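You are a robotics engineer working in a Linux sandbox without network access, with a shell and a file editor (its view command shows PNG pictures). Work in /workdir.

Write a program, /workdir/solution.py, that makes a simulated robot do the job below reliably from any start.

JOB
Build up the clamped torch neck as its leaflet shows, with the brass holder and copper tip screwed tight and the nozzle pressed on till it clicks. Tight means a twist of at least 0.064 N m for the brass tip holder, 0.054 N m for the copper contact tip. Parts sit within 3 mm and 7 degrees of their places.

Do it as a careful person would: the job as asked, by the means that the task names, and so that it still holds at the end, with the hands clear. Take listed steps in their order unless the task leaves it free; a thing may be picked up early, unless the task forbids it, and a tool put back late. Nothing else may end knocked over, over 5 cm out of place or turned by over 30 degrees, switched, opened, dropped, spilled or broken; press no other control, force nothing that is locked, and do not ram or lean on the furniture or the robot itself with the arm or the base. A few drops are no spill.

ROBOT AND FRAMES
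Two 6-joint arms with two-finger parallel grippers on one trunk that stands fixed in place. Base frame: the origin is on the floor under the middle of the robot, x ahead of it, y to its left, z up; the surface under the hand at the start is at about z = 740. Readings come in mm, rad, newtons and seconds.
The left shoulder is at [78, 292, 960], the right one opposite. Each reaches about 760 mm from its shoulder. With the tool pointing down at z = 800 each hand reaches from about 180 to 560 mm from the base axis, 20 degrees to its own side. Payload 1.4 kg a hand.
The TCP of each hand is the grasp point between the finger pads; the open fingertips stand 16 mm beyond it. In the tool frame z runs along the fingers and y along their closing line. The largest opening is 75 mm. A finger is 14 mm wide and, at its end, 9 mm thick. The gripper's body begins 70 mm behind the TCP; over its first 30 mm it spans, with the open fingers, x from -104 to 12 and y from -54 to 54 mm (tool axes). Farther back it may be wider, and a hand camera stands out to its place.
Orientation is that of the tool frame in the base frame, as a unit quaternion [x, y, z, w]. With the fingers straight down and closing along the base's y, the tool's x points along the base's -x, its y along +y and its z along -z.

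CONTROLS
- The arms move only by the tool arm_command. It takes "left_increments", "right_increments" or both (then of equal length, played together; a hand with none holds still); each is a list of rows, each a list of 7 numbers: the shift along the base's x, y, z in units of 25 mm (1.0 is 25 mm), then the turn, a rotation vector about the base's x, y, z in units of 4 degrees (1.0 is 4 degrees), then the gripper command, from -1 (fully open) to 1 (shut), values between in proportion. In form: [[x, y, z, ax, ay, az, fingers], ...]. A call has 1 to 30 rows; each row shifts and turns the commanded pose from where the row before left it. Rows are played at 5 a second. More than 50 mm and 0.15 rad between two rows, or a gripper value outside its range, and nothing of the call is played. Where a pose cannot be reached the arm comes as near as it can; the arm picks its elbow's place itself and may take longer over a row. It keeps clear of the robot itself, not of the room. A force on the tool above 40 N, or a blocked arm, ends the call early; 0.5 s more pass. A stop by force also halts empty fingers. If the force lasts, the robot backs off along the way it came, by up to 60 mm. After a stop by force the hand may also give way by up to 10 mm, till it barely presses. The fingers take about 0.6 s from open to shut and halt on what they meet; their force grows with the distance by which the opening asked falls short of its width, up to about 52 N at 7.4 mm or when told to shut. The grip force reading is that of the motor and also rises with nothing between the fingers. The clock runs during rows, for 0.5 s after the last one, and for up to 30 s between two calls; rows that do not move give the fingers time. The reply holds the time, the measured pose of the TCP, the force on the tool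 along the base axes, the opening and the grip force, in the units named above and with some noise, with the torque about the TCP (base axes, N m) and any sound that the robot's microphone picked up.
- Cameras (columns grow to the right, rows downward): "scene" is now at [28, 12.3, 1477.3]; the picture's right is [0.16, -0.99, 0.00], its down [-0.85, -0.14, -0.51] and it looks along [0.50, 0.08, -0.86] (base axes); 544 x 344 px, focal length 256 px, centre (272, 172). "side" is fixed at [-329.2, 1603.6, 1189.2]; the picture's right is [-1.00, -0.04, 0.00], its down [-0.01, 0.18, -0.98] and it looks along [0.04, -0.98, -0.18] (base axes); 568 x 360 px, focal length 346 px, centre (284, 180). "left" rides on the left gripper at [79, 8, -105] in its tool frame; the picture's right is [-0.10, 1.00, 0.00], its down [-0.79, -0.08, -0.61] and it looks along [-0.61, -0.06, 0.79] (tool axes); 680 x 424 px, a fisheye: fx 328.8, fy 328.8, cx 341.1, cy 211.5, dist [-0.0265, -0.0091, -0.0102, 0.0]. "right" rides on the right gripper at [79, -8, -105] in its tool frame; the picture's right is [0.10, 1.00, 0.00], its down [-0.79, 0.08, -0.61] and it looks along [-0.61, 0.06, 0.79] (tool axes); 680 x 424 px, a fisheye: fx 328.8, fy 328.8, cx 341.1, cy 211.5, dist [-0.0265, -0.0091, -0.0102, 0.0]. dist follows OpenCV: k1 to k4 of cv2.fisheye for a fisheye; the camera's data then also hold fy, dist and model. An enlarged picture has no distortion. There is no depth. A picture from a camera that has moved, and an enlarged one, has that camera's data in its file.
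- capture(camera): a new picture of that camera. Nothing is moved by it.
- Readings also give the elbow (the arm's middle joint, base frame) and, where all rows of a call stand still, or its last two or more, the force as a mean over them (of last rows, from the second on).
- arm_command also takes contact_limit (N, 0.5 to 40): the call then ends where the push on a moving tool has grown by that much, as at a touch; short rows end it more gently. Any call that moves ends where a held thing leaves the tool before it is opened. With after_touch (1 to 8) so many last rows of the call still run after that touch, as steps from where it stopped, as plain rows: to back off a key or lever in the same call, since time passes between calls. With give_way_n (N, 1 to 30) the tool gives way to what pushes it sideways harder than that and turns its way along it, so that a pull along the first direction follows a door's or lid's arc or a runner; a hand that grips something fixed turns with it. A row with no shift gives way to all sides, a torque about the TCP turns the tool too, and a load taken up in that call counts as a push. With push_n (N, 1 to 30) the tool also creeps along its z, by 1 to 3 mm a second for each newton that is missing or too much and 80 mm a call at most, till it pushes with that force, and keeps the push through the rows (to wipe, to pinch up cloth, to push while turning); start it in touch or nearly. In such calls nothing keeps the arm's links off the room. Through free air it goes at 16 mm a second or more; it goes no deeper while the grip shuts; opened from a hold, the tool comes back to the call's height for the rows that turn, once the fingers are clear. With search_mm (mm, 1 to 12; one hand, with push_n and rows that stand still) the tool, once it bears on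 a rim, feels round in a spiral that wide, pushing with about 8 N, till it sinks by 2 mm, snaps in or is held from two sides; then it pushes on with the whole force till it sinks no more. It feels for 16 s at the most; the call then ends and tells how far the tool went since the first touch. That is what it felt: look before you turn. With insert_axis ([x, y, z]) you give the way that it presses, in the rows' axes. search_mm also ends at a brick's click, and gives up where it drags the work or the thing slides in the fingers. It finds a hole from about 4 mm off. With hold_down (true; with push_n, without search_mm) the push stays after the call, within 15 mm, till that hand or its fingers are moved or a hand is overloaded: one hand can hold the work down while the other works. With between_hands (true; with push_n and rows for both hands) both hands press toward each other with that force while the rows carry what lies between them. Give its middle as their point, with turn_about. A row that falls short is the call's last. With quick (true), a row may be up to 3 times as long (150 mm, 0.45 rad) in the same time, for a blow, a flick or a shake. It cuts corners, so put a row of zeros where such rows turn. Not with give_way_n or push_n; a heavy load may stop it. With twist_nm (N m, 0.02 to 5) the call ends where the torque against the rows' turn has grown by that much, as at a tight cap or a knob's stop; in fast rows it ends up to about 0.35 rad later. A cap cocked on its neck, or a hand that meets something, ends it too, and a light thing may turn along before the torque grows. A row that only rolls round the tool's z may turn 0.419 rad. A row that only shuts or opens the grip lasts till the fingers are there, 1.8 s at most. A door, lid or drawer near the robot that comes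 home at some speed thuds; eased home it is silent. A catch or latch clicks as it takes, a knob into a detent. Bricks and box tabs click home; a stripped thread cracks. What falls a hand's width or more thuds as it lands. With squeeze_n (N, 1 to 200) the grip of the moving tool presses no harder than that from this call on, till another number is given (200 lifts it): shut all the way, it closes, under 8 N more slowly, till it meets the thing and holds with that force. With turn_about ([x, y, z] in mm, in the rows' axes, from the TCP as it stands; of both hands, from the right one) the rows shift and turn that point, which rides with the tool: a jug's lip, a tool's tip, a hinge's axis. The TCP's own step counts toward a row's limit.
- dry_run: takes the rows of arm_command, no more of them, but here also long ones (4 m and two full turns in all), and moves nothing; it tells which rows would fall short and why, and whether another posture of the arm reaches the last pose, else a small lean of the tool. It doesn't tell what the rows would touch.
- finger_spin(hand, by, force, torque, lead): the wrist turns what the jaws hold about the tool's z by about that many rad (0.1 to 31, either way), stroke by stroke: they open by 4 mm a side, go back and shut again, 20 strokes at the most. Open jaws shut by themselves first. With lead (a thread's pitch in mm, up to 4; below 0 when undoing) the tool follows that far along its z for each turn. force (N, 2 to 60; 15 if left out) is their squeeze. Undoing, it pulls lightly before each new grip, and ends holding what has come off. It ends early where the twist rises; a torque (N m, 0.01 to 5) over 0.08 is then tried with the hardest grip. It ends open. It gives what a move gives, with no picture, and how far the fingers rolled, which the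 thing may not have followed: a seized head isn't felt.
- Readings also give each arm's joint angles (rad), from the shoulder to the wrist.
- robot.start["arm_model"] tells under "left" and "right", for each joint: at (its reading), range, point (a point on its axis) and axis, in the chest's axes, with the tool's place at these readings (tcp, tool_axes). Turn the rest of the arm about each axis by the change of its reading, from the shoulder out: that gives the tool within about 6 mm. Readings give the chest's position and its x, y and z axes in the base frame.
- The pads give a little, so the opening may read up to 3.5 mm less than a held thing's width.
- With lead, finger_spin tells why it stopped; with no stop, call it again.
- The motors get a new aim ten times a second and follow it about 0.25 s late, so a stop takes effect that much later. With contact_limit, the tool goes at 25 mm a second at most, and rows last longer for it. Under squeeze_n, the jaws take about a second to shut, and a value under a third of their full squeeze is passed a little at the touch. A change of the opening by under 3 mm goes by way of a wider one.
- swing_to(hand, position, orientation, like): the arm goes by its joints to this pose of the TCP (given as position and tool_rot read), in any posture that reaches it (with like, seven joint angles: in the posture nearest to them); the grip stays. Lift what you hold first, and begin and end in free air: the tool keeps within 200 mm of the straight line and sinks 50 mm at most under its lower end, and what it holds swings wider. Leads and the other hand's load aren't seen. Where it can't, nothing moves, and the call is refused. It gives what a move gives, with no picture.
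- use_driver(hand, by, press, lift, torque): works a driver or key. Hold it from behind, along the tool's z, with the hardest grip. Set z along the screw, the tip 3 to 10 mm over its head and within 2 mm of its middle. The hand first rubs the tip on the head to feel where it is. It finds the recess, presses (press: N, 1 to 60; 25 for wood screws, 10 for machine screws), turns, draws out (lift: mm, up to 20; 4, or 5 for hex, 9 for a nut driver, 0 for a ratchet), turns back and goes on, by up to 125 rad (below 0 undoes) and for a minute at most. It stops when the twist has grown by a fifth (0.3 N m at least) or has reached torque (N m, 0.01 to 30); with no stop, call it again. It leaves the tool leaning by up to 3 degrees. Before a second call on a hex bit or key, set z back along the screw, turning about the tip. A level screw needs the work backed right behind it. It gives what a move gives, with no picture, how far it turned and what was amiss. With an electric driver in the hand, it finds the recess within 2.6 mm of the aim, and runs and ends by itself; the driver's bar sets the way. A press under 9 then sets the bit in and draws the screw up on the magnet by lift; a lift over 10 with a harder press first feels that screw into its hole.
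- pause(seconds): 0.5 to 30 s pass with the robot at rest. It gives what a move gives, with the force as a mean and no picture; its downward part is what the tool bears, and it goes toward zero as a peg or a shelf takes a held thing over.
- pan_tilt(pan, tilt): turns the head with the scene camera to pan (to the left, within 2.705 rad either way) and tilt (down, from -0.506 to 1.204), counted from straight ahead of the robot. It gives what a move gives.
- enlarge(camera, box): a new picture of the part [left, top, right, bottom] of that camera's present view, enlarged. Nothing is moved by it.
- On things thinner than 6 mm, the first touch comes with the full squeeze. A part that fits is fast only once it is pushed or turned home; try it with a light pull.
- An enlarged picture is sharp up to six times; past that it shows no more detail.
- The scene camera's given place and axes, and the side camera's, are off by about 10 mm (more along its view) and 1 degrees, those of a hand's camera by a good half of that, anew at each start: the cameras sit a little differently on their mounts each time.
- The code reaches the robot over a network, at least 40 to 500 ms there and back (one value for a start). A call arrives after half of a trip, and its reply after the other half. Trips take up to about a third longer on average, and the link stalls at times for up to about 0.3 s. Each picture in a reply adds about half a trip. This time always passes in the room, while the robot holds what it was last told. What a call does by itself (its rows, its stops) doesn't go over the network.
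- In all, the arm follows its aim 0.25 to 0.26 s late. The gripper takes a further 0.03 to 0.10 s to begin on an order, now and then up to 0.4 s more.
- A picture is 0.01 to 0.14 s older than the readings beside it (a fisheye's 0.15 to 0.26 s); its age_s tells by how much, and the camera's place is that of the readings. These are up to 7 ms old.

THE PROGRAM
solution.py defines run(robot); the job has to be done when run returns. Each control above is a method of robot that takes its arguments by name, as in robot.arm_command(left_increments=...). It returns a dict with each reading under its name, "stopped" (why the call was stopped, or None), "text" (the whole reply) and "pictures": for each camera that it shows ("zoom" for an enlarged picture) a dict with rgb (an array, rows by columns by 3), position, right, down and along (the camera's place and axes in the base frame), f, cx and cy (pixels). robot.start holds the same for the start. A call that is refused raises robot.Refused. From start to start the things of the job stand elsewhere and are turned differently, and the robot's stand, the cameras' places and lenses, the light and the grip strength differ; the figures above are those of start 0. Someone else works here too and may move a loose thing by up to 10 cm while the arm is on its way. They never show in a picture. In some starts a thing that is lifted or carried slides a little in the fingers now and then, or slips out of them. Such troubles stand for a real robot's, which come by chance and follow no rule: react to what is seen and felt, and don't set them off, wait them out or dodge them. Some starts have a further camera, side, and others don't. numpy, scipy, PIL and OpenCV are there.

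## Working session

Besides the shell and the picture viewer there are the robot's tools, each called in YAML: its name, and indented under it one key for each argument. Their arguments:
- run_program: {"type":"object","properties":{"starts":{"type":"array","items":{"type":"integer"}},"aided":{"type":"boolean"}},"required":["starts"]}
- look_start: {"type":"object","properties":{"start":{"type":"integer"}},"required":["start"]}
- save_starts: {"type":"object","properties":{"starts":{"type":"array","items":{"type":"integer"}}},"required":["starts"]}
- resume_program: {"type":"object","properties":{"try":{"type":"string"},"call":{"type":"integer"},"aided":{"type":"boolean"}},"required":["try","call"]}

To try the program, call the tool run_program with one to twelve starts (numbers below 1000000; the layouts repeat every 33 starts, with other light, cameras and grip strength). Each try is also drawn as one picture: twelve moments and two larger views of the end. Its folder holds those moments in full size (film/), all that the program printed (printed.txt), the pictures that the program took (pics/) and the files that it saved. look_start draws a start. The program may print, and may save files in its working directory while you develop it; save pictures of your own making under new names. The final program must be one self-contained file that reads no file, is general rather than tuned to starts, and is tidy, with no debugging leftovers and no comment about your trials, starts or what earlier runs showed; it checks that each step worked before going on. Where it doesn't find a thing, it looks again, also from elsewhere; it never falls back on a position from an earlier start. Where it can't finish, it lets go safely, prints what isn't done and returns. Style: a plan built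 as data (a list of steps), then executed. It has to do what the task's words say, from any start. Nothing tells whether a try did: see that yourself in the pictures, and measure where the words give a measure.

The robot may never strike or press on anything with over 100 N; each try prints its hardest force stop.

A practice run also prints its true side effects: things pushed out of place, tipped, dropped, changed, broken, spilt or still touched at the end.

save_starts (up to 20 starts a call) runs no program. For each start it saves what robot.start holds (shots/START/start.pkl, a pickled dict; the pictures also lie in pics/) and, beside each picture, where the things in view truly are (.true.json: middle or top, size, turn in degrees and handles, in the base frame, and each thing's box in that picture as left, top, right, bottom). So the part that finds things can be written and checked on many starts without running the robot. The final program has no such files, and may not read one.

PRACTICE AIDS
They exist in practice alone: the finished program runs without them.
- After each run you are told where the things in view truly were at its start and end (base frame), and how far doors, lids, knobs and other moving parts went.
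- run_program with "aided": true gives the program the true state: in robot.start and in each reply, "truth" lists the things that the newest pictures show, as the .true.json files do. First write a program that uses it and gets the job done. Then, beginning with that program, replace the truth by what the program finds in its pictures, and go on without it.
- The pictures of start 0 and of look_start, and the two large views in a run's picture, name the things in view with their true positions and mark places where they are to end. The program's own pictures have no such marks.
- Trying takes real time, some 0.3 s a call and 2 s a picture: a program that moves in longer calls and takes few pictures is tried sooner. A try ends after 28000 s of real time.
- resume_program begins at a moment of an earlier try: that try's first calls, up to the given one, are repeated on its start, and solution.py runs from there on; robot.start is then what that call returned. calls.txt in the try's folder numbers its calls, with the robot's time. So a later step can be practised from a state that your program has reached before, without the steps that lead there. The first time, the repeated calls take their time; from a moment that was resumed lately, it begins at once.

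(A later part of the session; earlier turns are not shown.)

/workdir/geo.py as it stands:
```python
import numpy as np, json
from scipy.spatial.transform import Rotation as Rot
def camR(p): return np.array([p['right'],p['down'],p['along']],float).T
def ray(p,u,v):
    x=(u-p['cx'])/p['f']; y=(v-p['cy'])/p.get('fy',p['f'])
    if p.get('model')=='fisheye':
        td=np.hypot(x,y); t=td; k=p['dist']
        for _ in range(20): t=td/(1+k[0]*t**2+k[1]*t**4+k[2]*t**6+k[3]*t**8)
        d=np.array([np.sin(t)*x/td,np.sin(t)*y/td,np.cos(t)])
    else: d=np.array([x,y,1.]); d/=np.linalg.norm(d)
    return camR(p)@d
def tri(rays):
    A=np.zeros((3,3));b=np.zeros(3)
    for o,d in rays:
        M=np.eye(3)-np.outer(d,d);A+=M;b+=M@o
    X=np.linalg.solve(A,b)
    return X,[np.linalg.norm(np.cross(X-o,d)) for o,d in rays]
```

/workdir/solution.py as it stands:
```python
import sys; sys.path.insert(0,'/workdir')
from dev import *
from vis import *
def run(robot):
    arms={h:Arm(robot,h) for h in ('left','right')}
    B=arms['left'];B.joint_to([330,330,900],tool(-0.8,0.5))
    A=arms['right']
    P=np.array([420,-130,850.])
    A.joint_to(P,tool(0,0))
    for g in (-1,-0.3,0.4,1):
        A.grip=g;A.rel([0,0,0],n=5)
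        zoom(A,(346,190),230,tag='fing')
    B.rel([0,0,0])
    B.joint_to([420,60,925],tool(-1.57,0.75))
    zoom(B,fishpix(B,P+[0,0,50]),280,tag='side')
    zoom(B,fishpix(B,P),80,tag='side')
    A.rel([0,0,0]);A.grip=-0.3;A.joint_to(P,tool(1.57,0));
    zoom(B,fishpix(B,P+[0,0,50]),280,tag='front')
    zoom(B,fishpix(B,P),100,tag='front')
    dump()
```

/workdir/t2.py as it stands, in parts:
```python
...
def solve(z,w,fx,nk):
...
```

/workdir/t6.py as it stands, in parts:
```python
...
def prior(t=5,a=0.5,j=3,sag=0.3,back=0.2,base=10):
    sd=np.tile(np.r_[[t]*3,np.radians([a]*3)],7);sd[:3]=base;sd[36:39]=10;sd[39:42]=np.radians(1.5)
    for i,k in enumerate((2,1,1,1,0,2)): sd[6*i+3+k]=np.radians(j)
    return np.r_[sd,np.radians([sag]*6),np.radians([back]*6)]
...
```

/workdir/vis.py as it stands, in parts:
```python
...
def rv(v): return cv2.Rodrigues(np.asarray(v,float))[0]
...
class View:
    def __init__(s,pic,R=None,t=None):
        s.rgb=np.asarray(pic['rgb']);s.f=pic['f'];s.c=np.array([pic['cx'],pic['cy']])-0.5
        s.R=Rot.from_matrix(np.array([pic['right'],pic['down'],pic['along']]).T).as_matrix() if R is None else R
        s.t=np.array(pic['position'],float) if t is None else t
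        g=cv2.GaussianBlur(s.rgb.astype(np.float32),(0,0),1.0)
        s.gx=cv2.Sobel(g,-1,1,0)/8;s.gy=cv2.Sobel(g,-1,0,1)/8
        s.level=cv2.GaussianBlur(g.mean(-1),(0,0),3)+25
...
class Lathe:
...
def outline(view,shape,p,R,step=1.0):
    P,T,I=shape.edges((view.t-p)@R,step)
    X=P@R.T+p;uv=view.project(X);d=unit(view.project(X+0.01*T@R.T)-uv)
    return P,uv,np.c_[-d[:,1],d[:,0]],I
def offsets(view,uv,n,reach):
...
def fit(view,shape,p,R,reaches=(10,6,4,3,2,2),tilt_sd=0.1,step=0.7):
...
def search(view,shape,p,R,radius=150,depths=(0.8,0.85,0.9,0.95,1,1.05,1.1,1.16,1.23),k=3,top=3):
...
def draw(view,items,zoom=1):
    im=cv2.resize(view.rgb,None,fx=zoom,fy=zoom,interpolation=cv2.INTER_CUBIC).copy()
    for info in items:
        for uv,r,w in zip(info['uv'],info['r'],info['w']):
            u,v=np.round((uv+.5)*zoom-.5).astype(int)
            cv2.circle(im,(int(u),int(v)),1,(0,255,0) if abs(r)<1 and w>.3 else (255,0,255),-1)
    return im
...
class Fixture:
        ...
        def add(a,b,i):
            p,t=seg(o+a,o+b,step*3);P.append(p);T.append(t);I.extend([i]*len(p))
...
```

View /workdir/v/a.png

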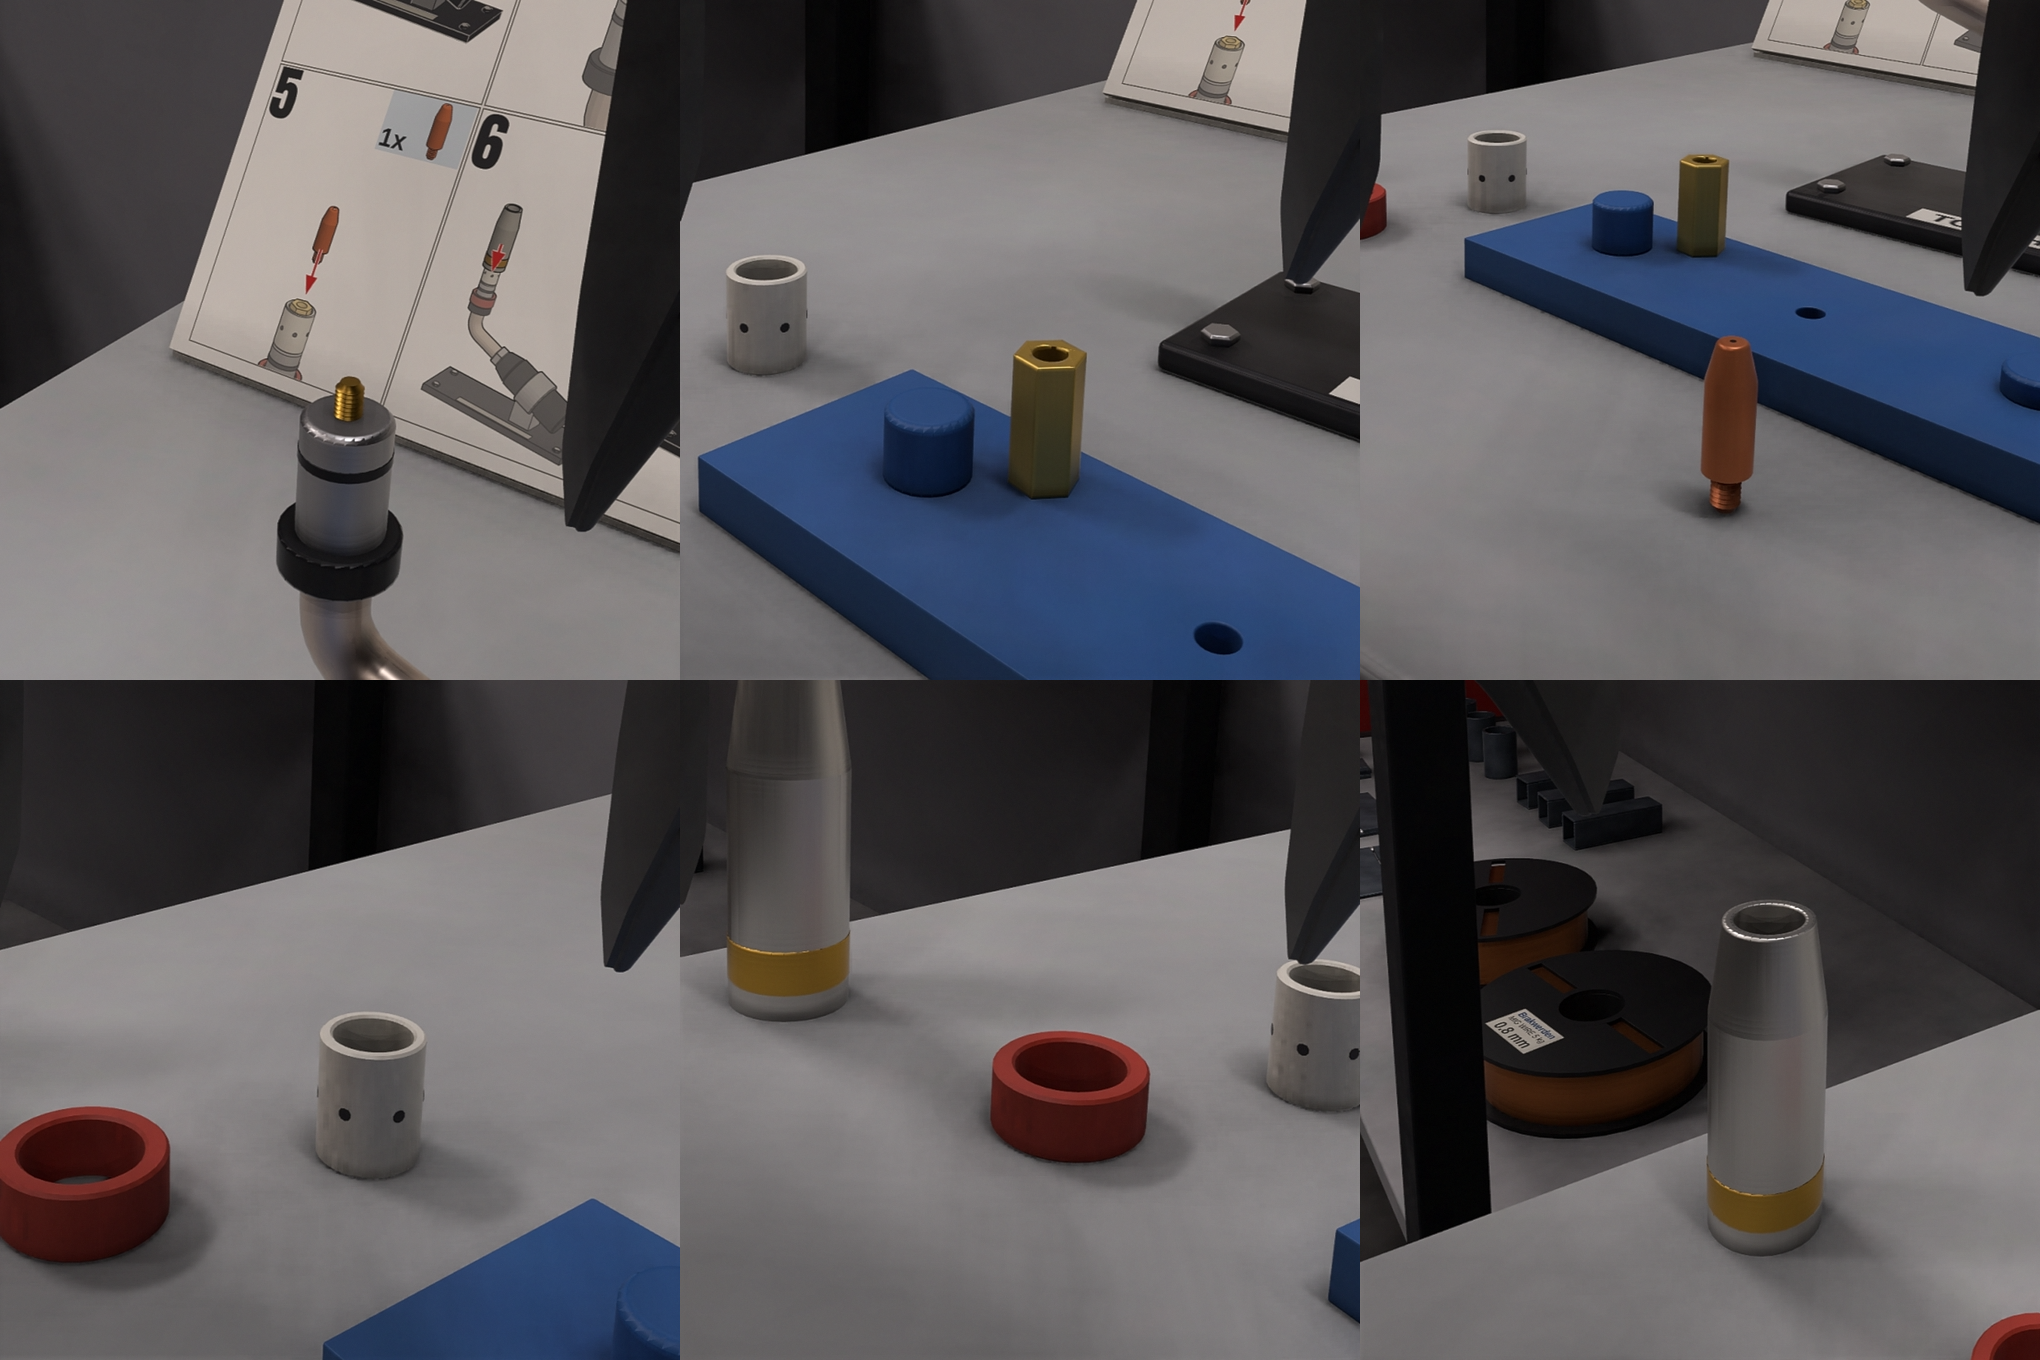

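```bash
cd /workdir && cat > t9.py <<'EOF'
from vis import *
import pickle
from scipy.optimize import least_squares
from PIL import Image
np.set_printoptions(precision=2,suppress=True,linewidth=170)
L=pickle.load(open('runs/005_start0/log.pkl','rb'))
def ring(ro=14.5,h=12,c=0.8,ri=10.6,ci=0.8):
    return Lathe([(0,ro-c),(c,ro),(h-c,ro),(h,ro-c)],[(c*.5,ro-c*.5),(h-c,ro),(h,ri+ci)],ri)
def diff(ro=10,h=24,c=0.5,ri=7.5,ci=0.6):
    return Lathe([(0,ro-c),(c,ro),(h-c,ro),(h,ro-c)],[(c*.5,ro-c*.5),(h-c,ro),(h,ri+ci)],ri)
def tip(ro=5,h=34,zt=26,rt=3,zs=8,rs=2.9,r0=2,zc=1.5):
    return Lathe([(0,r0),(zc,rs),(zs-.001,rs),(zs,ro-.3),(zs+.3,ro),(zt,ro),(h,rt)],[(zs+.2,ro),(h,rt)])
def nozzle(ro=13.5,h=76,zt=53,rt=10.3,b0=5,b1=14,ri=8):
    return Lathe([(0,ro-.8),(.8,ro),(zt,ro),(h,rt)],[(.6,ro),(b0,ro+.1),(b1,ro+.1),(h,rt),(h,ri)],ri)
ims=[]
for idx,f,c,x0,names in ((7,ring,[408,93,740],[10.6],['ri']),(6,diff,[459,75,740],[7.5],['ri']),(5,tip,[357,-93,740],[26,3,8,2.9],['zt','rt','zs','rs']),(8,nozzle,[393,172,740],[53,10.3,5,14,8],['zt','rt','b0','b1','ri'])):
    v=View(L[idx]['pic']);x=np.array(x0,float);mk=lambda x:f(**dict(zip(names,x)))
    best=None
    for s,p in search(v,mk(x),np.array(c,float),np.eye(3),radius=150):
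        p,R,inf=fit(v,mk(x),p,np.eye(3))
        if best is None or inf['score']>best[2]['score']: best=p,R,inf
    p,R,inf=best
    for reach in (6,4,3,2,2):
        P,uv,n,I=outline(v,mk(x),p,R,0.5);d,w=offsets(v,uv,n,reach);g=uv+d[:,None]*n
        from scipy.spatial import cKDTree
        def res(y):
            R2=rv(R[:,:2]@y[3:5])@R;P2,uv2,n2,I2=outline(v,mk(y[5:]),y[:3],R2,0.5);out=np.zeros(len(g))
            for k in set(I):
                a=I==k;b=I2==k
                if not b.any(): continue
                j=cKDTree(uv2[b]).query(g[a])[1];out[a]=((g[a]-uv2[b][j])*n2[b][j]).sum(1)*w[a]
            return out
        s=least_squares(res,np.r_[p,0,0,x],loss='cauchy',f_scale=0.7,diff_step=None,x_scale=np.r_[1,1,1,.02,.02,np.ones(len(x))])
        p=s.x[:3];R=rv(R[:,:2]@s.x[3:5])@R;x=s.x[5:]
    p,R,inf=fit(v,mk(x),p,R,reaches=(2,))
    print(f.__name__,dict(zip(names,x.round(2))),p,R[:,2],inf['score'],{int(k):round(float(np.median(inf['r'][inf['I']==k])),2) for k in set(inf['I'])})
    im=draw(v,[inf],2);c=(inf['uv'].mean(0)*2).astype(int);im=np.pad(im,((400,400),(400,400),(0,0)))[c[1]:c[1]+800,c[0]+200:c[0]+600]
    ims.append(im[::-1,::-1])
Image.fromarray(np.hstack(ims)).save('v/a.png')
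EOF
python t9.py
```

```text
ring {'ri': np.float64(10.23)} [418.37  90.81 718.18] [-0.03  0.    1.  ] 0.40883950860445517 {1: -0.06, 100: -0.48, 101: -0.45, 102: -0.16}
diff {'ri': np.float64(7.18)} [466.58  72.51 718.21] [0.06 0.08 0.99] 0.8374312905380765 {1: -0.04, 100: -0.02, 101: -0.31, 102: 0.12}
tip {'zt': np.float64(27.04), 'rt': np.float64(3.04), 'zs': np.float64(7.6), 'rs': np.float64(2.94)} [361.83 -97.24 716.51] [0.04 0.05 1.  ] 0.9548872180451128 {1: -0.17, 100: -0.01, 101: -0.07, 4: 0.04, 5: -0.18}
nozzle {'zt': np.float64(53.66), 'rt': np.float64(10.2), 'b0': np.float64(4.9), 'b1': np.float64(15.26), 'ri': np.float64(7.69)} [396.2  160.91 721.91] [0.01 0.03 1.  ] 0.7958375320569913 {1: 0.02, 2: 0.06, 100: -0.98, 101: -0.01, 102: -0.02, 103: -0.39, 104: -0.5}
```

View /workdir/v/a.png

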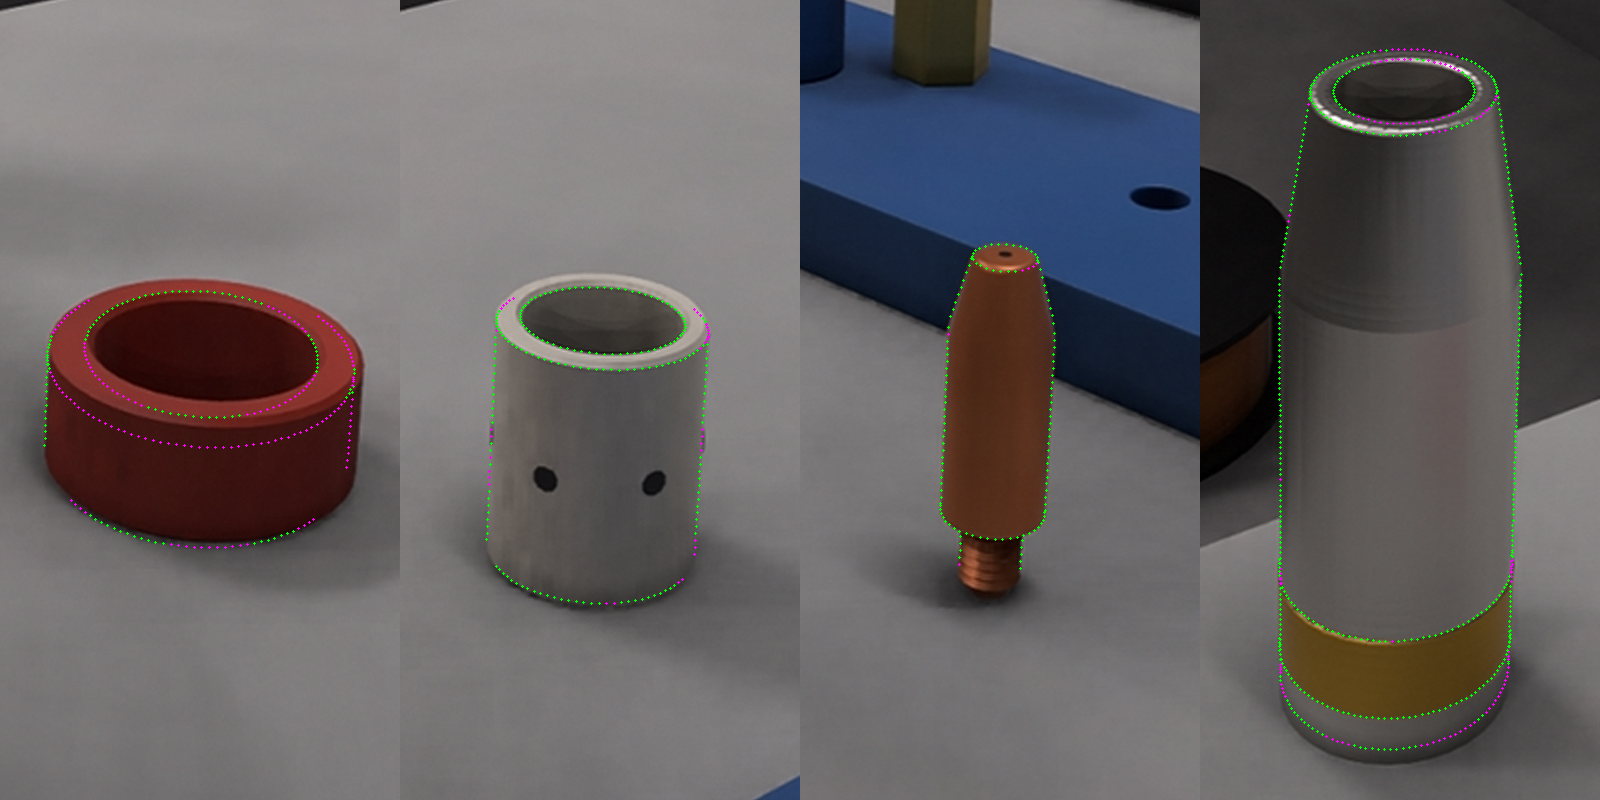

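```bash
cd /workdir && python -c "
import pickle,numpy as np
from PIL import Image
L=pickle.load(open('runs/005_start0/log.pkl','rb'))
def crop(i,b,s): 
    im=Image.fromarray(L[i]['pic']['rgb'][::-1,::-1]).crop(b); return im.resize((im.width*s,im.height*s),Image.BICUBIC).point(lambda x:255*(x/255)**0.7)
W=Image.new('RGB',(1800,900))
W.paste(crop(4,(315,330,425,510),5),(0,0))
W.paste(crop(7,(300,340,480,490),4),(550,0))
W.paste(crop(5,(330,440,400,525),5),(1280,0))
W.paste(crop(8,(335,470,475,585),4),(1240,430))
W.paste(crop(6,(305,325,435,395),4),(600,610))
W.save('v/a.png')
"
```

```text
(no output)
```

View /workdir/v/a.png

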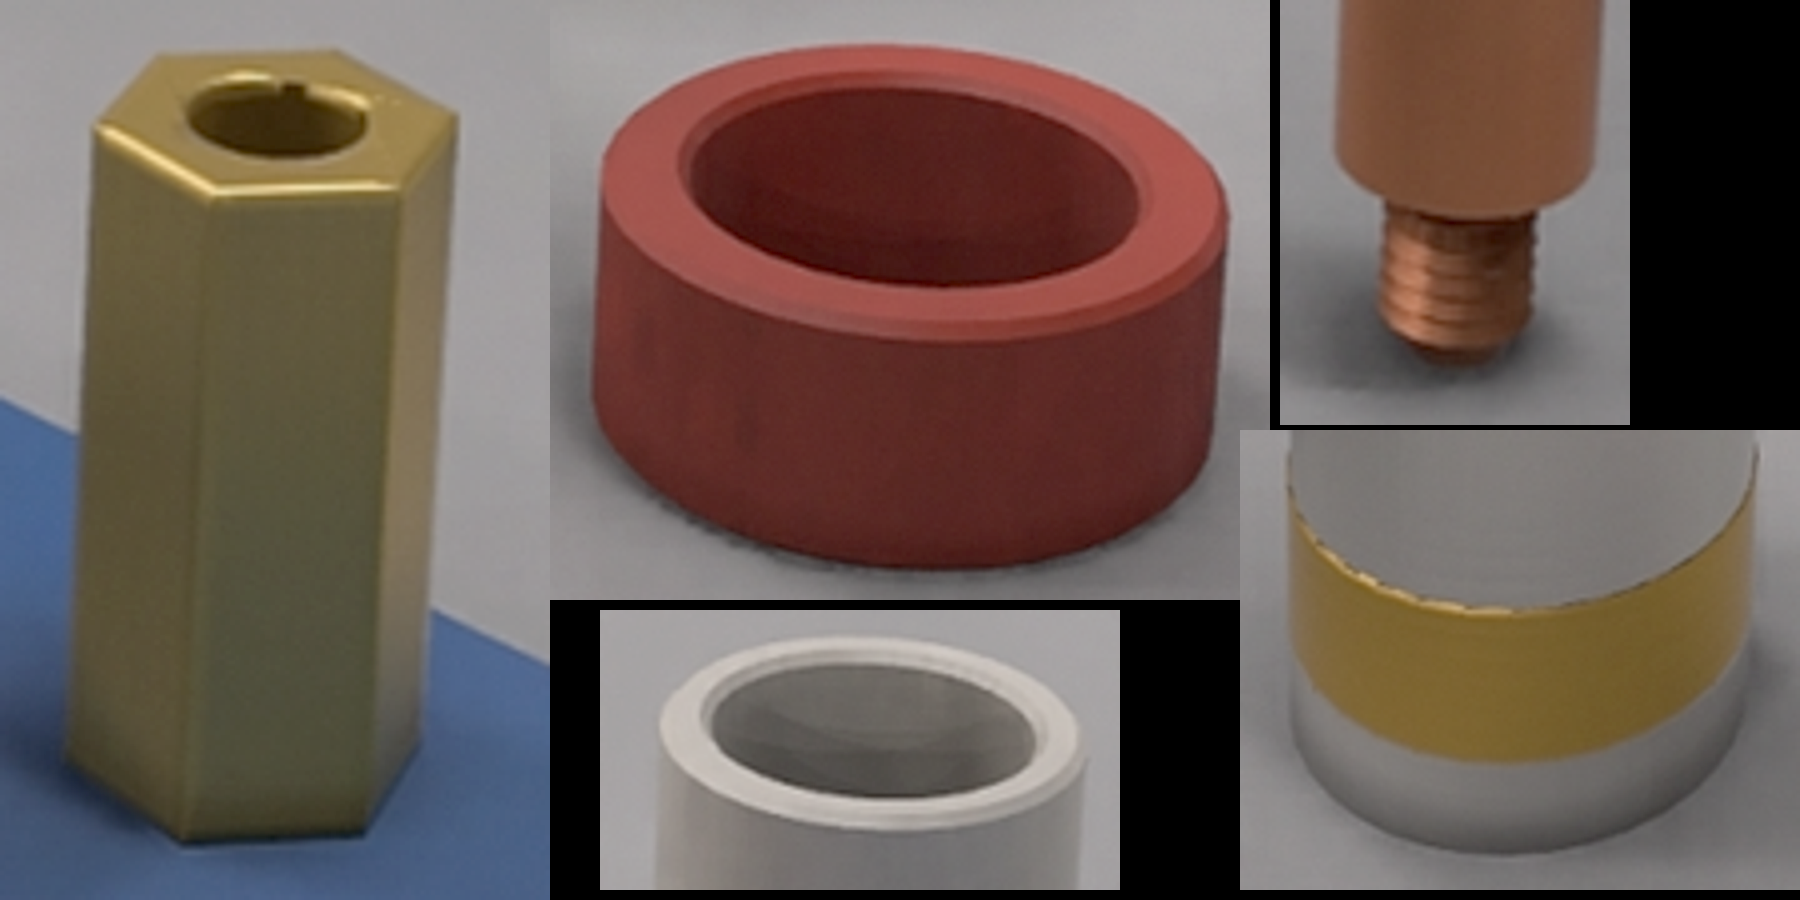

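```bash
mkdir -p /workdir/src /workdir/old && cd /workdir && mv t?.py geo.py old/ && cat > src/a_geometry.py <<'EOF'
import cv2
import numpy as np

UP = np.array([0.0, 0.0, 1.0])
DEG = np.pi / 180


# ---------------------------------------------------------------- geometry (mm, rad; poses are 4 x 4)

def unit(v):
    v = np.asarray(v, float)
    return v / np.linalg.norm(v, axis=-1, keepdims=True)


def rotation(vector):
    return cv2.Rodrigues(np.asarray(vector, float))[0]


def rotvec(R):
    half = np.array([R[2, 1] - R[1, 2], R[0, 2] - R[2, 0], R[1, 0] - R[0, 1]]) / 2
    if np.trace(R) > 2.99:
        return half * (1 + half @ half / 6)
    return cv2.Rodrigues(np.ascontiguousarray(R))[0].ravel()


def swing(a, b):
    """The shortest rotation that takes direction a to direction b."""
    axis = np.cross(a, b)
    if np.linalg.norm(axis) < 1e-9:
        return np.eye(3) if np.dot(a, b) > 0 else rotation(np.pi * unit(np.cross(a, [1, 2, 3])))
    return rotation(unit(axis) * np.arctan2(np.linalg.norm(axis), np.dot(a, b)))


def frame(p=(0, 0, 0), R=None):
    T = np.eye(4)
    T[:3, 3] = p
    if R is not None:
        T[:3, :3] = R
    return T


def inverse(T):
    return frame(-T[:3, 3] @ T[:3, :3], T[:3, :3].T)


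def carry(T, points):
    return np.asarray(points, float) @ T[:3, :3].T + T[:3, 3]


def nudged(T, step):
    """T shifted by step[:3] and turned about its own origin by the rotation vector step[3:]."""
    return frame(T[:3, 3] + step[:3], rotation(step[3:]) @ T[:3, :3])


def difference(T, start):
    """The step that nudges start into T."""
    return np.r_[T[:3, 3] - start[:3, 3], rotvec(T[:3, :3] @ start[:3, :3].T)]


def turned(T, angle, centre, axis=UP):
    R = rotation(np.asarray(axis) * angle)
    return frame(centre - R @ centre, R) @ T


def raised(T, height):
    return frame(height * UP) @ T


def spread(shift, turn):
    """The covariance of a pose from standard deviations in mm and degrees."""
    return np.diag(np.r_[np.broadcast_to(shift, 3), np.broadcast_to(turn, 3) * DEG] ** 2)


def tilt_of(T):
    return np.arccos(np.clip(T[2, 2], -1, 1))


def heading(v):
    return np.arctan2(v[1], v[0])


def wrapped(angle, period=2 * np.pi):
    return (angle + period / 2) % period - period / 2
EOF
cat > src/b_shapes.py <<'EOF'


# ---------------------------------------------------------------- shapes, with the edges a camera sees of them

def segments(pairs, step, trim=0.7):
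    """Points along straight edges, and the edges' directions."""
    points, directions = [np.zeros((0, 3))], [np.zeros((0, 3))]
    for a, b in pairs:
        a, b = np.asarray(a, float), np.asarray(b, float)
        length = np.linalg.norm(b - a)
        count = max(2, int(length / step))
        points.append(a + np.linspace(trim, length - trim, count)[:, None] * (b - a) / length)
        directions.append(np.tile((b - a) / length, (count, 1)))
    return np.vstack(points), np.vstack(directions)


def circle(r, z, step):
    count = max(16, int(2 * np.pi * r / step))
    angle = np.arange(count) * 2 * np.pi / count
    out = np.c_[np.cos(angle), np.sin(angle), np.zeros(count)]
    return out * r + z * UP, np.cross(UP, out), out


def joined(edge_sets):
    return tuple(np.vstack(column) for column in zip(*edge_sets))


def behind_convex(points, eye, normals, limits):
    """Which points are hidden by the convex solid normals . x <= limits."""
    room, rate = limits - points @ normals.T, (eye - points) @ normals.T
    at = room / np.where(abs(rate) < 1e-9, 1e-9, rate)
    enter = np.where(rate < 0, at, 0).max(1)
    return np.maximum(enter, 0) < np.where(rate >= 0, at, 1).min(1)


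class Lathe:
    """A turned solid: the (r, z) corners of its section, anticlockwise, and the rims that show as lines."""
    GRID = 0.05

    def __init__(self, section, rims=()):
        self.section, self.rims = np.array(section, float), rims
        self.low = self.section[:, 1].min() - 1
        cells = np.round((self.section - [0, self.low]) / self.GRID).astype(np.int32)
        solid = cv2.fillPoly(np.zeros(cells.max(0)[::-1] + 20, np.uint8), [cells], 1)
        self.solid = cv2.erode(solid, np.ones((5, 5), np.uint8)).astype(bool)

    def hides(self, points, eye):
        along = points[:, None] + np.geomspace(0.3, 90, 48)[:, None] * unit(eye - points)[:, None]
        row = np.clip((along[..., 2] - self.low) / self.GRID, 0, self.solid.shape[0] - 1).astype(int)
        column = np.minimum(np.hypot(along[..., 0], along[..., 1]) / self.GRID, self.solid.shape[1] - 1)
        return self.solid[row, column.astype(int)].any(1)

    def edges(self, eye, step):
        sides = np.roll(self.section, -1, 0) - self.section
        found, flanks = [], []
        for k, (r, z) in enumerate(self.section):
            dr, dz = sides[k]
            if r > 0:
                points, directions, out = circle(r, z, step)
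                facing = [((out * s[1] - UP * s[0]) * (eye - points)).sum(1) > 0 for s in (sides[k - 1], sides[k])]
                convex = sides[k - 1, 0] * dz > sides[k - 1, 1] * dr
                keep = ((facing[0] != facing[1]) & convex) | ((r, z) in self.rims)
                found.append((points[keep], directions[keep]))
            cosine = (r + (eye[2] - z) * dr / dz) / max(np.hypot(*eye[:2]), 1e-6) if dz > 2 else 1
            if abs(cosine) < 0.98:
                for angle in heading(eye) + np.arccos(cosine) * np.array([-1, 1]):
                    out = np.array([np.cos(angle), np.sin(angle), 0])
                    flanks.append((out * r + UP * z, out * (r + dr) + UP * (z + dz)))
        points, directions = joined(found + [segments(flanks, step, 0.4)])
        seen = ~self.hides(points, eye)
        return points[seen], directions[seen]


class Hexagon:
    """A bored hexagonal bar along z, with flats facing x."""

    def __init__(self, flats, length, bore):
        self.length, self.bore = length, bore
        angle = np.arange(6) * 60 * DEG
        self.faces = np.vstack([np.c_[np.cos(angle), np.sin(angle), np.zeros(6)], UP, -UP])
        self.limits = np.r_[[flats / 2] * 6, length, 0]
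        self.corners = self.faces[:6] @ rotation(30 * DEG * UP).T * (flats / 2 / np.cos(30 * DEG) - 0.07)

    def hides(self, points, eye):
        return behind_convex(points, eye, self.faces, self.limits - 0.1)

    def edges(self, eye, step):
        facing = self.faces @ eye > self.limits
        low, high = self.corners + 0.1 * UP, self.corners + (self.length - 0.1) * UP
        pairs = [(low[k], high[k]) for k in range(6) if facing[k] or facing[(k + 1) % 6]]
        pairs += [(high[k - 1], high[k]) for k in range(6) if facing[k] or facing[6]]
        pairs += [(low[k - 1], low[k]) for k in range(6) if facing[k] or facing[7]]
        holes = [circle(self.bore, z, step)[:2] for z, end in ((self.length - 0.1, 6), (0.1, 7)) if facing[end]]
        return joined([segments(pairs, step)] + holes)


def tube(outer, bore, length, bevel):
    rims = [(r, z) for r in (outer, bore) for z in (bevel, length - bevel)]
    return Lathe([(bore + bevel, 0), (outer - bevel, 0), (outer, bevel), (outer, length - bevel),
                  (outer - bevel, length), (bore + bevel, length), (bore, length - bevel), (bore, bevel)], rims)


class Fingers:
    """The two fingertips in the tool frame, at a given opening."""
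    OUTER = (((7, 2.97, 15), (7, 7.82, -12)), ((7, 8.9, -14), (7, 16.36, -32)), ((6.5, 0.3, 16), (6.5, 2.3, 16)))
    INNER = (((6, 0, 16), (-4, 0, 16)), ((-6, -0.11, 14.5), (-30, 0.94, -9)))
    FACES = np.array([[0, -1, 0], [1, 0, 0], [0, 0, 1], [-0.7, 0, 0.71], [0, 0.96, 0.27], [0, 0, -1]])
    LIMITS = np.array([0.3, 7.8, 16.8, 15.4, 7.8, 70])

    def __init__(self, gap):
        self.half = np.array([0, gap / 2, 0])

    def hides(self, points, eye):
        return np.any([behind_convex(points * side - self.half, eye * side - self.half, self.FACES, self.LIMITS)
                       for side in ([1, 1, 1], [1, -1, 1])], 0)

    def edges(self, eye, step):
        pairs = []
        for side in (1, -1):
            lines = self.OUTER + (self.INNER if side * eye[1] < self.half[1] - 3 else ())
            pairs += [(np.array(line) + self.half) * [1, side, 1] for line in lines]
        return segments(pairs, step, 0.4)


class Plate:
    """The clamp's black foot with its white label, in the frame of the neck's top face."""
    CENTRE, HALF, THICK = np.array([0, -70, -145.0]), np.array([34.65, 94.65]), 8.1
    LABEL = np.array([[-33.25, -50.5], [-20.6, -50.5], [-20.6, 50.5], [-33.25, 50.5]])
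    BODY = (((0, -50, -79), (0, -132, -117), 24), ((0, -50, -79), (0, 0, -52), 12),
            ((0, 0, -52), (0, 0, 0), 15), ((0, -100, -135), (0, -100, -115), 20))

    def hides(self, points, eye):
        hidden = np.zeros(len(points), bool)
        sight = unit(eye - points)[:, None]
        for a, b, radius in self.BODY:
            to_axis = np.linspace(a, b, 14)[None] - points[:, None]
            ahead = np.maximum((to_axis * sight).sum(-1, keepdims=True), 0)
            hidden |= (np.linalg.norm(to_axis - ahead * sight, axis=-1) < radius).any(1)
        return hidden

    def edges(self, eye, step):
        corners = np.c_[self.HALF * [[-1, -1], [1, -1], [1, 1], [-1, 1]], np.zeros(4)] + self.CENTRE
        label = np.c_[self.LABEL, np.full(4, self.THICK)] + self.CENTRE
        pairs = [(label[k - 1], label[k]) for k in range(4)]
        for k in range(4):
            facing = np.cross(corners[k] - corners[k - 1], UP) @ (eye - corners[k]) > 0
            lift = UP * (0.35 if facing else self.THICK - 0.35)
            pairs.append((corners[k - 1] + lift, corners[k] + lift))
        points, directions = segments(pairs, 3 * step, 1.5)
        seen = ~self.hides(points, eye)
        return points[seen], directions[seen]


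NECK = Lathe([(0, -38), (12.7, -38), (13.5, -37.2), (13.5, -28.8), (12.7, -28), (10, -28), (10, -9.6), (10.1, -9.5),
              (10.1, -7), (10, -6.9), (10, -1.2), (8.8, 0), (2.75, 0), (2.75, 6.5), (2, 8), (0, 8)],
             [(10, -28), (10.1, -9.5), (10.1, -7), (8.8, 0)])
RING = tube(14.5, 10.4, 12, 0.7)
HOLDER = Hexagon(12, 26, 3.45)
DIFFUSER = tube(10, 7.5, 24, 0.5)
TIP = Lathe([(0, 0), (2, 0), (2.9, 1.5), (2.9, 7.8), (4.7, 7.8), (5, 8.1), (5, 27), (3.05, 34), (0, 34)],
            [(5, 8.1), (3.05, 34)])
NOZZLE = Lathe([(10.6, 0), (12.8, 0), (13.5, 0.7), (13.5, 5.4), (13.6, 5.5), (13.6, 15.5), (13.5, 15.6), (13.5, 54),
                (10.2, 76), (7.9, 76), (10.6, 54)], [(13.6, 5.5), (13.6, 15.5), (10.2, 76), (7.9, 76)])
EOF
cat > src/c_vision.py <<'EOF'


# ---------------------------------------------------------------- fitting shapes to pictures

def camera_pose(picture):
    u, _, vt = np.linalg.svd(np.array([picture["right"], picture["down"], picture["along"]], float).T)
    return frame(picture["position"], u @ vt)


class View:
    """An undistorted picture, the pose of its camera, and the things in it that may hide others."""

    def __init__(self, picture, pose, blockers=()):
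        self.rgb, self.pose, self.blockers = np.asarray(picture["rgb"]), pose, list(blockers)
        self.f, self.centre = picture["f"], np.array([picture["cx"], picture["cy"]]) - 0.5
        smooth = cv2.GaussianBlur(self.rgb.astype(np.float32), (0, 0), 1.0)
        level = cv2.GaussianBlur(smooth.mean(-1), (0, 0), 3)[..., None] + 25
        self.gradient = [cv2.Sobel(smooth, -1, 1 - k, k) / (8 * level) for k in (0, 1)]

    @property
    def eye(self):
        return self.pose[:3, 3]

    def project(self, points):
        local = (points - self.eye) @ self.pose[:3, :3]
        return self.centre + self.f * local[..., :2] / local[..., 2:]

    def ray(self, pixels):
        flat = (np.asarray(pixels, float) - self.centre) / self.f
        return unit(np.concatenate([flat, np.ones(flat.shape[:-1] + (1,))], -1) @ self.pose[:3, :3].T)

    def shows(self, pixels, border=4):
        return ((pixels > border) & (pixels < np.array(self.rgb.shape[1::-1]) - border)).all(-1)

    def outline(self, shape, pose, step=0.6, whole=False):
        """The visible edge points of a shape: in space, in the picture, and their normals in the picture."""
        points, directions = shape.edges(carry(inverse(pose), self.eye), step)
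        points, directions = carry(pose, points), directions @ pose[:3, :3].T
        keep = np.ones(len(points), bool) if whole else self.shows(self.project(points))
        for blocker, place in self.blockers:
            if blocker is not shape and not whole:
                back = inverse(place)
                keep &= ~blocker.hides(carry(back, points), carry(back, self.eye))
        points, directions = points[keep], directions[keep]
        pixels = self.project(points)
        along = unit(self.project(points + 0.01 * directions) - pixels)
        return points, pixels, along[:, ::-1] * [-1, 1]

    def nearest_edges(self, pixels, normals, reach):
        """How far along its normal each point is from an edge of the picture, and how clear that edge is."""
        offsets = np.arange(-reach, reach + 0.01, 0.5)
        across = 0
        for aside in (-1.5, 0, 1.5):
            at = pixels[:, None] + offsets[:, None] * normals[:, None] + aside * (normals[:, ::-1] * [1, -1])[:, None]
            across = across + sum(cv2.remap(self.gradient[k], at.astype(np.float32), None, cv2.INTER_LINEAR)
                                  * normals[:, k, None, None] for k in (0, 1)) / 3
        strength = np.linalg.norm(across, axis=-1)
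        left, middle, right = strength[:, :-2], strength[:, 1:-1], strength[:, 2:]
        merit = np.minimum(middle, 0.06) * np.exp(-(offsets[1:-1] / reach) ** 2) * ((middle >= left) & (middle > right))
        best = np.arange(len(pixels)), merit.argmax(1)
        a, b, c = left[best], middle[best], right[best]
        distance = offsets[best[1] + 1] + 0.5 * np.clip(0.5 * (a - c) / np.minimum(a - 2 * b + c, -1e-9), -1, 1)
        return distance, np.clip((b - 0.006) / 0.02, 0, 1) * (merit[best] > 0)


class Fit:
    """The pose at which shapes lie best on the edges in some views, given a prior pose and its covariance."""
    PIXEL_ERROR = 2.5

    def __init__(self, pairs, prior, covariance, start=None, reaches=(10, 6, 4, 3, 2, 2)):
        self.pose, self.score, self.count = prior if start is None else start, 0.0, 0
        self.information = np.zeros((6, 6))
        stiffness = np.linalg.inv(covariance)
        for reach in reaches:
            found = [self.measure(view, shape, reach) for view, shape in pairs]
            if sum(len(f[1]) for f in found) < 12:
                self.score = 0.0
                return
            slopes, distance, weight = (np.concatenate(column) for column in zip(*found))
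            pull, step = stiffness @ difference(prior, self.pose), np.zeros(6)
            for width in np.geomspace(0.6 * reach, max(0.6, 0.2 * reach), 6):
                trust = weight / (1 + ((distance - slopes @ step) / width) ** 2) ** 2 / self.PIXEL_ERROR ** 2
                self.information = slopes.T @ (trust[:, None] * slopes)
                step = np.linalg.solve(self.information + stiffness, slopes.T @ (trust * distance) + pull)
            self.pose = nudged(self.pose, step)
            self.score, self.count = np.mean(weight * (abs(distance - slopes @ step) < 1.2)), len(weight)

    def measure(self, view, shape, reach):
        points, pixels, normals = view.outline(shape, self.pose)
        if not len(points):
            return np.zeros((0, 6)), np.zeros(0), np.zeros(0)
        motions = list(np.eye(3)) + [np.cross(axis, points - self.pose[:3, 3]) for axis in np.eye(3)]
        slopes = [((view.project(points + 1e-4 * m) - pixels) * normals).sum(1) * 1e4 for m in motions]
        return (np.array(slopes).T, *view.nearest_edges(pixels, normals, reach))


def candidates(view, shape, poses, radius, shrink=3):
    """Slides the outline of each pose over the picture; gives (match, moved pose), the best first."""
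    small = np.log(cv2.resize(view.rgb.astype(np.float32), None, fx=1 / shrink, fy=1 / shrink,
                              interpolation=cv2.INTER_AREA) + 25)
    gx, gy = cv2.Sobel(small, -1, 1, 0) / 8, cv2.Sobel(small, -1, 0, 1) / 8
    xx, yy, xy = (gx * gx).sum(-1), (gy * gy).sum(-1), (gx * gy).sum(-1)
    field = (np.dstack([xx - yy, 2 * xy]) / (xx + yy + 0.02 ** 2)[..., None]).astype(np.float32)
    found = []
    for pose in poses:
        distance = np.linalg.norm(pose[:3, 3] - view.eye)
        margin = int(radius * view.f / distance / shrink) + 1
        _, pixels, normals = view.outline(shape, pose, 1.0, whole=True)
        cells = np.round((pixels + 0.5) / shrink - 0.5).astype(int)
        low, size = cells.min(0), np.ptp(cells, axis=0) + 1
        template = np.zeros((size[1], size[0], 2), np.float32)
        np.add.at(template, tuple((cells - low).T[::-1]),
                  np.c_[normals[:, 0] ** 2 - normals[:, 1] ** 2, 2 * normals[:, 0] * normals[:, 1]])
        window = cv2.warpAffine(field, np.c_[np.eye(2), margin - low], tuple(int(n) for n in size + 2 * margin))
        _, match, _, place = cv2.minMaxLoc(cv2.matchTemplate(window, template, cv2.TM_CCORR) / len(pixels))
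        sight = view.ray(view.project(pose[:3, 3]) + (np.array(place) - margin) * shrink)
        found.append((match, frame(view.eye + sight * distance, pose[:3, :3])))
    return sorted(found, key=lambda item: -item[0])


def locate(view, shape, prior, covariance, radius, attitudes=(np.eye(3),)):
    """Finds a shape that may be off its prior pose by up to radius, and fits it."""
    sight = prior[:3, 3] - view.eye
    steps = int(radius / (0.04 * np.linalg.norm(sight)) + 0.5)
    poses = [frame(view.eye + sight * 1.04 ** k, prior[:3, :3] @ R) for k in range(-steps, steps + 1) for R in attitudes]
    fits = [Fit([(view, shape)], frame(prior[:3, 3], pose[:3, :3]), covariance, pose)
            for _, pose in candidates(view, shape, poses, radius)[:4]]
    return max(fits, key=lambda fit: fit.score)
EOF
cat > mk.sh <<'EOF'
#!/bin/bash
# lib.py = all sources; "mk.sh final" also makes it the solution
cd /workdir && cat src/*.py > lib.py && python -m py_compile lib.py && { [ "$1" = final ] && cp lib.py solution.py; true; }
EOF
chmod +x mk.sh; ./mk.sh
cat > dbg.py <<'EOF'
from lib import *
from PIL import Image
import pickle
np.set_printoptions(precision=2,suppress=True,linewidth=170)
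def draw(view,items,zoom=1,crop=None,flip=True,gamma=0.75):
    im=cv2.resize(view.rgb,None,fx=zoom,fy=zoom,interpolation=cv2.INTER_CUBIC)
    im=(255*(im/255.)**gamma).astype(np.uint8);pts=[]
    for shape,pose in items:
        _,px,n=view.outline(shape,pose,0.6)
        if not len(px): continue
        d,w=view.nearest_edges(px,n,2);pts.append(px)
        for uv,r,ww in zip(px,d,w):
            u,v=np.round((uv+.5)*zoom-.5).astype(int)
            cv2.circle(im,(int(u),int(v)),1 if zoom>1 else 0,(0,255,0) if abs(r)<1.2 and ww>.3 else (255,0,255),-1)
    if crop and pts:
        p=np.vstack(pts);c=((p.min(0)+p.max(0))/2*zoom).astype(int);w,h=crop
        im=np.pad(im,((h,h),(w,w),(0,0)))[c[1]+h-h//2:c[1]+h+h//2,c[0]+w-w//2:c[0]+w+w//2]
    return im[::-1,::-1] if flip else im
def sheet(ims,cols,path='/workdir/v/a.png'):
    h=max(i.shape[0] for i in ims);w=max(i.shape[1] for i in ims);rows=-(-len(ims)//cols)
    W=np.zeros((rows*h,cols*w,3),np.uint8)
    for k,i in enumerate(ims): W[k//cols*h:k//cols*h+i.shape[0],k%cols*w:k%cols*w+i.shape[1]]=i
    Image.fromarray(W).save(path)
EOF
cat > t1.py <<'EOF'
from dbg import *
import time
L=pickle.load(open('runs/005_start0/log.pkl','rb'));ims=[]
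for idx,sh,c in ((3,NECK,[558,-25,885]),(7,RING,[408,93,740]),(4,HOLDER,[443,-22,752]),(6,DIFFUSER,[459,75,740]),(5,TIP,[357,-93,740]),(8,NOZZLE,[393,172,740])):
    v=View(L[idx]['pic'],camera_pose(L[idx]['pic']));t=time.time()
    f=locate(v,sh,frame(c),spread(30,[4,4,20]),35,[rotation(UP*a*DEG) for a in (0,20,40)] if sh is HOLDER else [np.eye(3)])
    C=np.linalg.inv(f.information+np.linalg.inv(spread(30,[4,4,20])))
    print(f.pose[:3,3],f.pose[:3,2],np.degrees(heading(f.pose[:3,0])),f.score,f.count,np.sqrt(np.diag(C))*[1,1,1,57,57,57],time.time()-t)
    ims.append(draw(v,[(sh,f.pose)],2,(330,780)))
sheet(ims,6)
EOF
python t1.py
```

```text
[559.28 -28.1  862.78] [0.04 0.04 1.  ] -0.043205063275572116 0.8736731901817805 512 [ 0.6   0.34  0.55  0.83  0.85 19.09] 0.35822486877441406
[414.87  86.37 721.77] [0.03 0.07 1.  ] -0.06178039868480913 0.805045871559633 436 [ 0.45  0.49  0.37  0.66  1.28 18.64] 0.27455711364746094
[445.58 -27.59 732.04] [0.04 0.06 1.  ] -10.561604951088837 0.8374152490410347 307 [0.72 0.51 0.56 0.51 0.64 0.7 ] 0.22736549377441406
[464.82  70.67 720.33] [0.04 0.07 1.  ] -0.07480455181357946 0.8724893069327695 351 [ 0.42  0.42  0.35  0.79  1.25 18.6 ] 0.23476552963256836
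[360.6  -98.08 717.35] [0.03 0.05 1.  ] -0.0826226503444259 0.9144385026737968 187 [ 1.08  0.75  1.08  1.24  1.64 19.14] 0.17255663871765137
[396.02 160.64 721.7 ] [0.01 0.03 1.  ] -0.0031986054019767013 0.8332056025066565 652 [ 0.18  0.3   0.35  0.37  0.65 19.63] 0.33123302459716797
```

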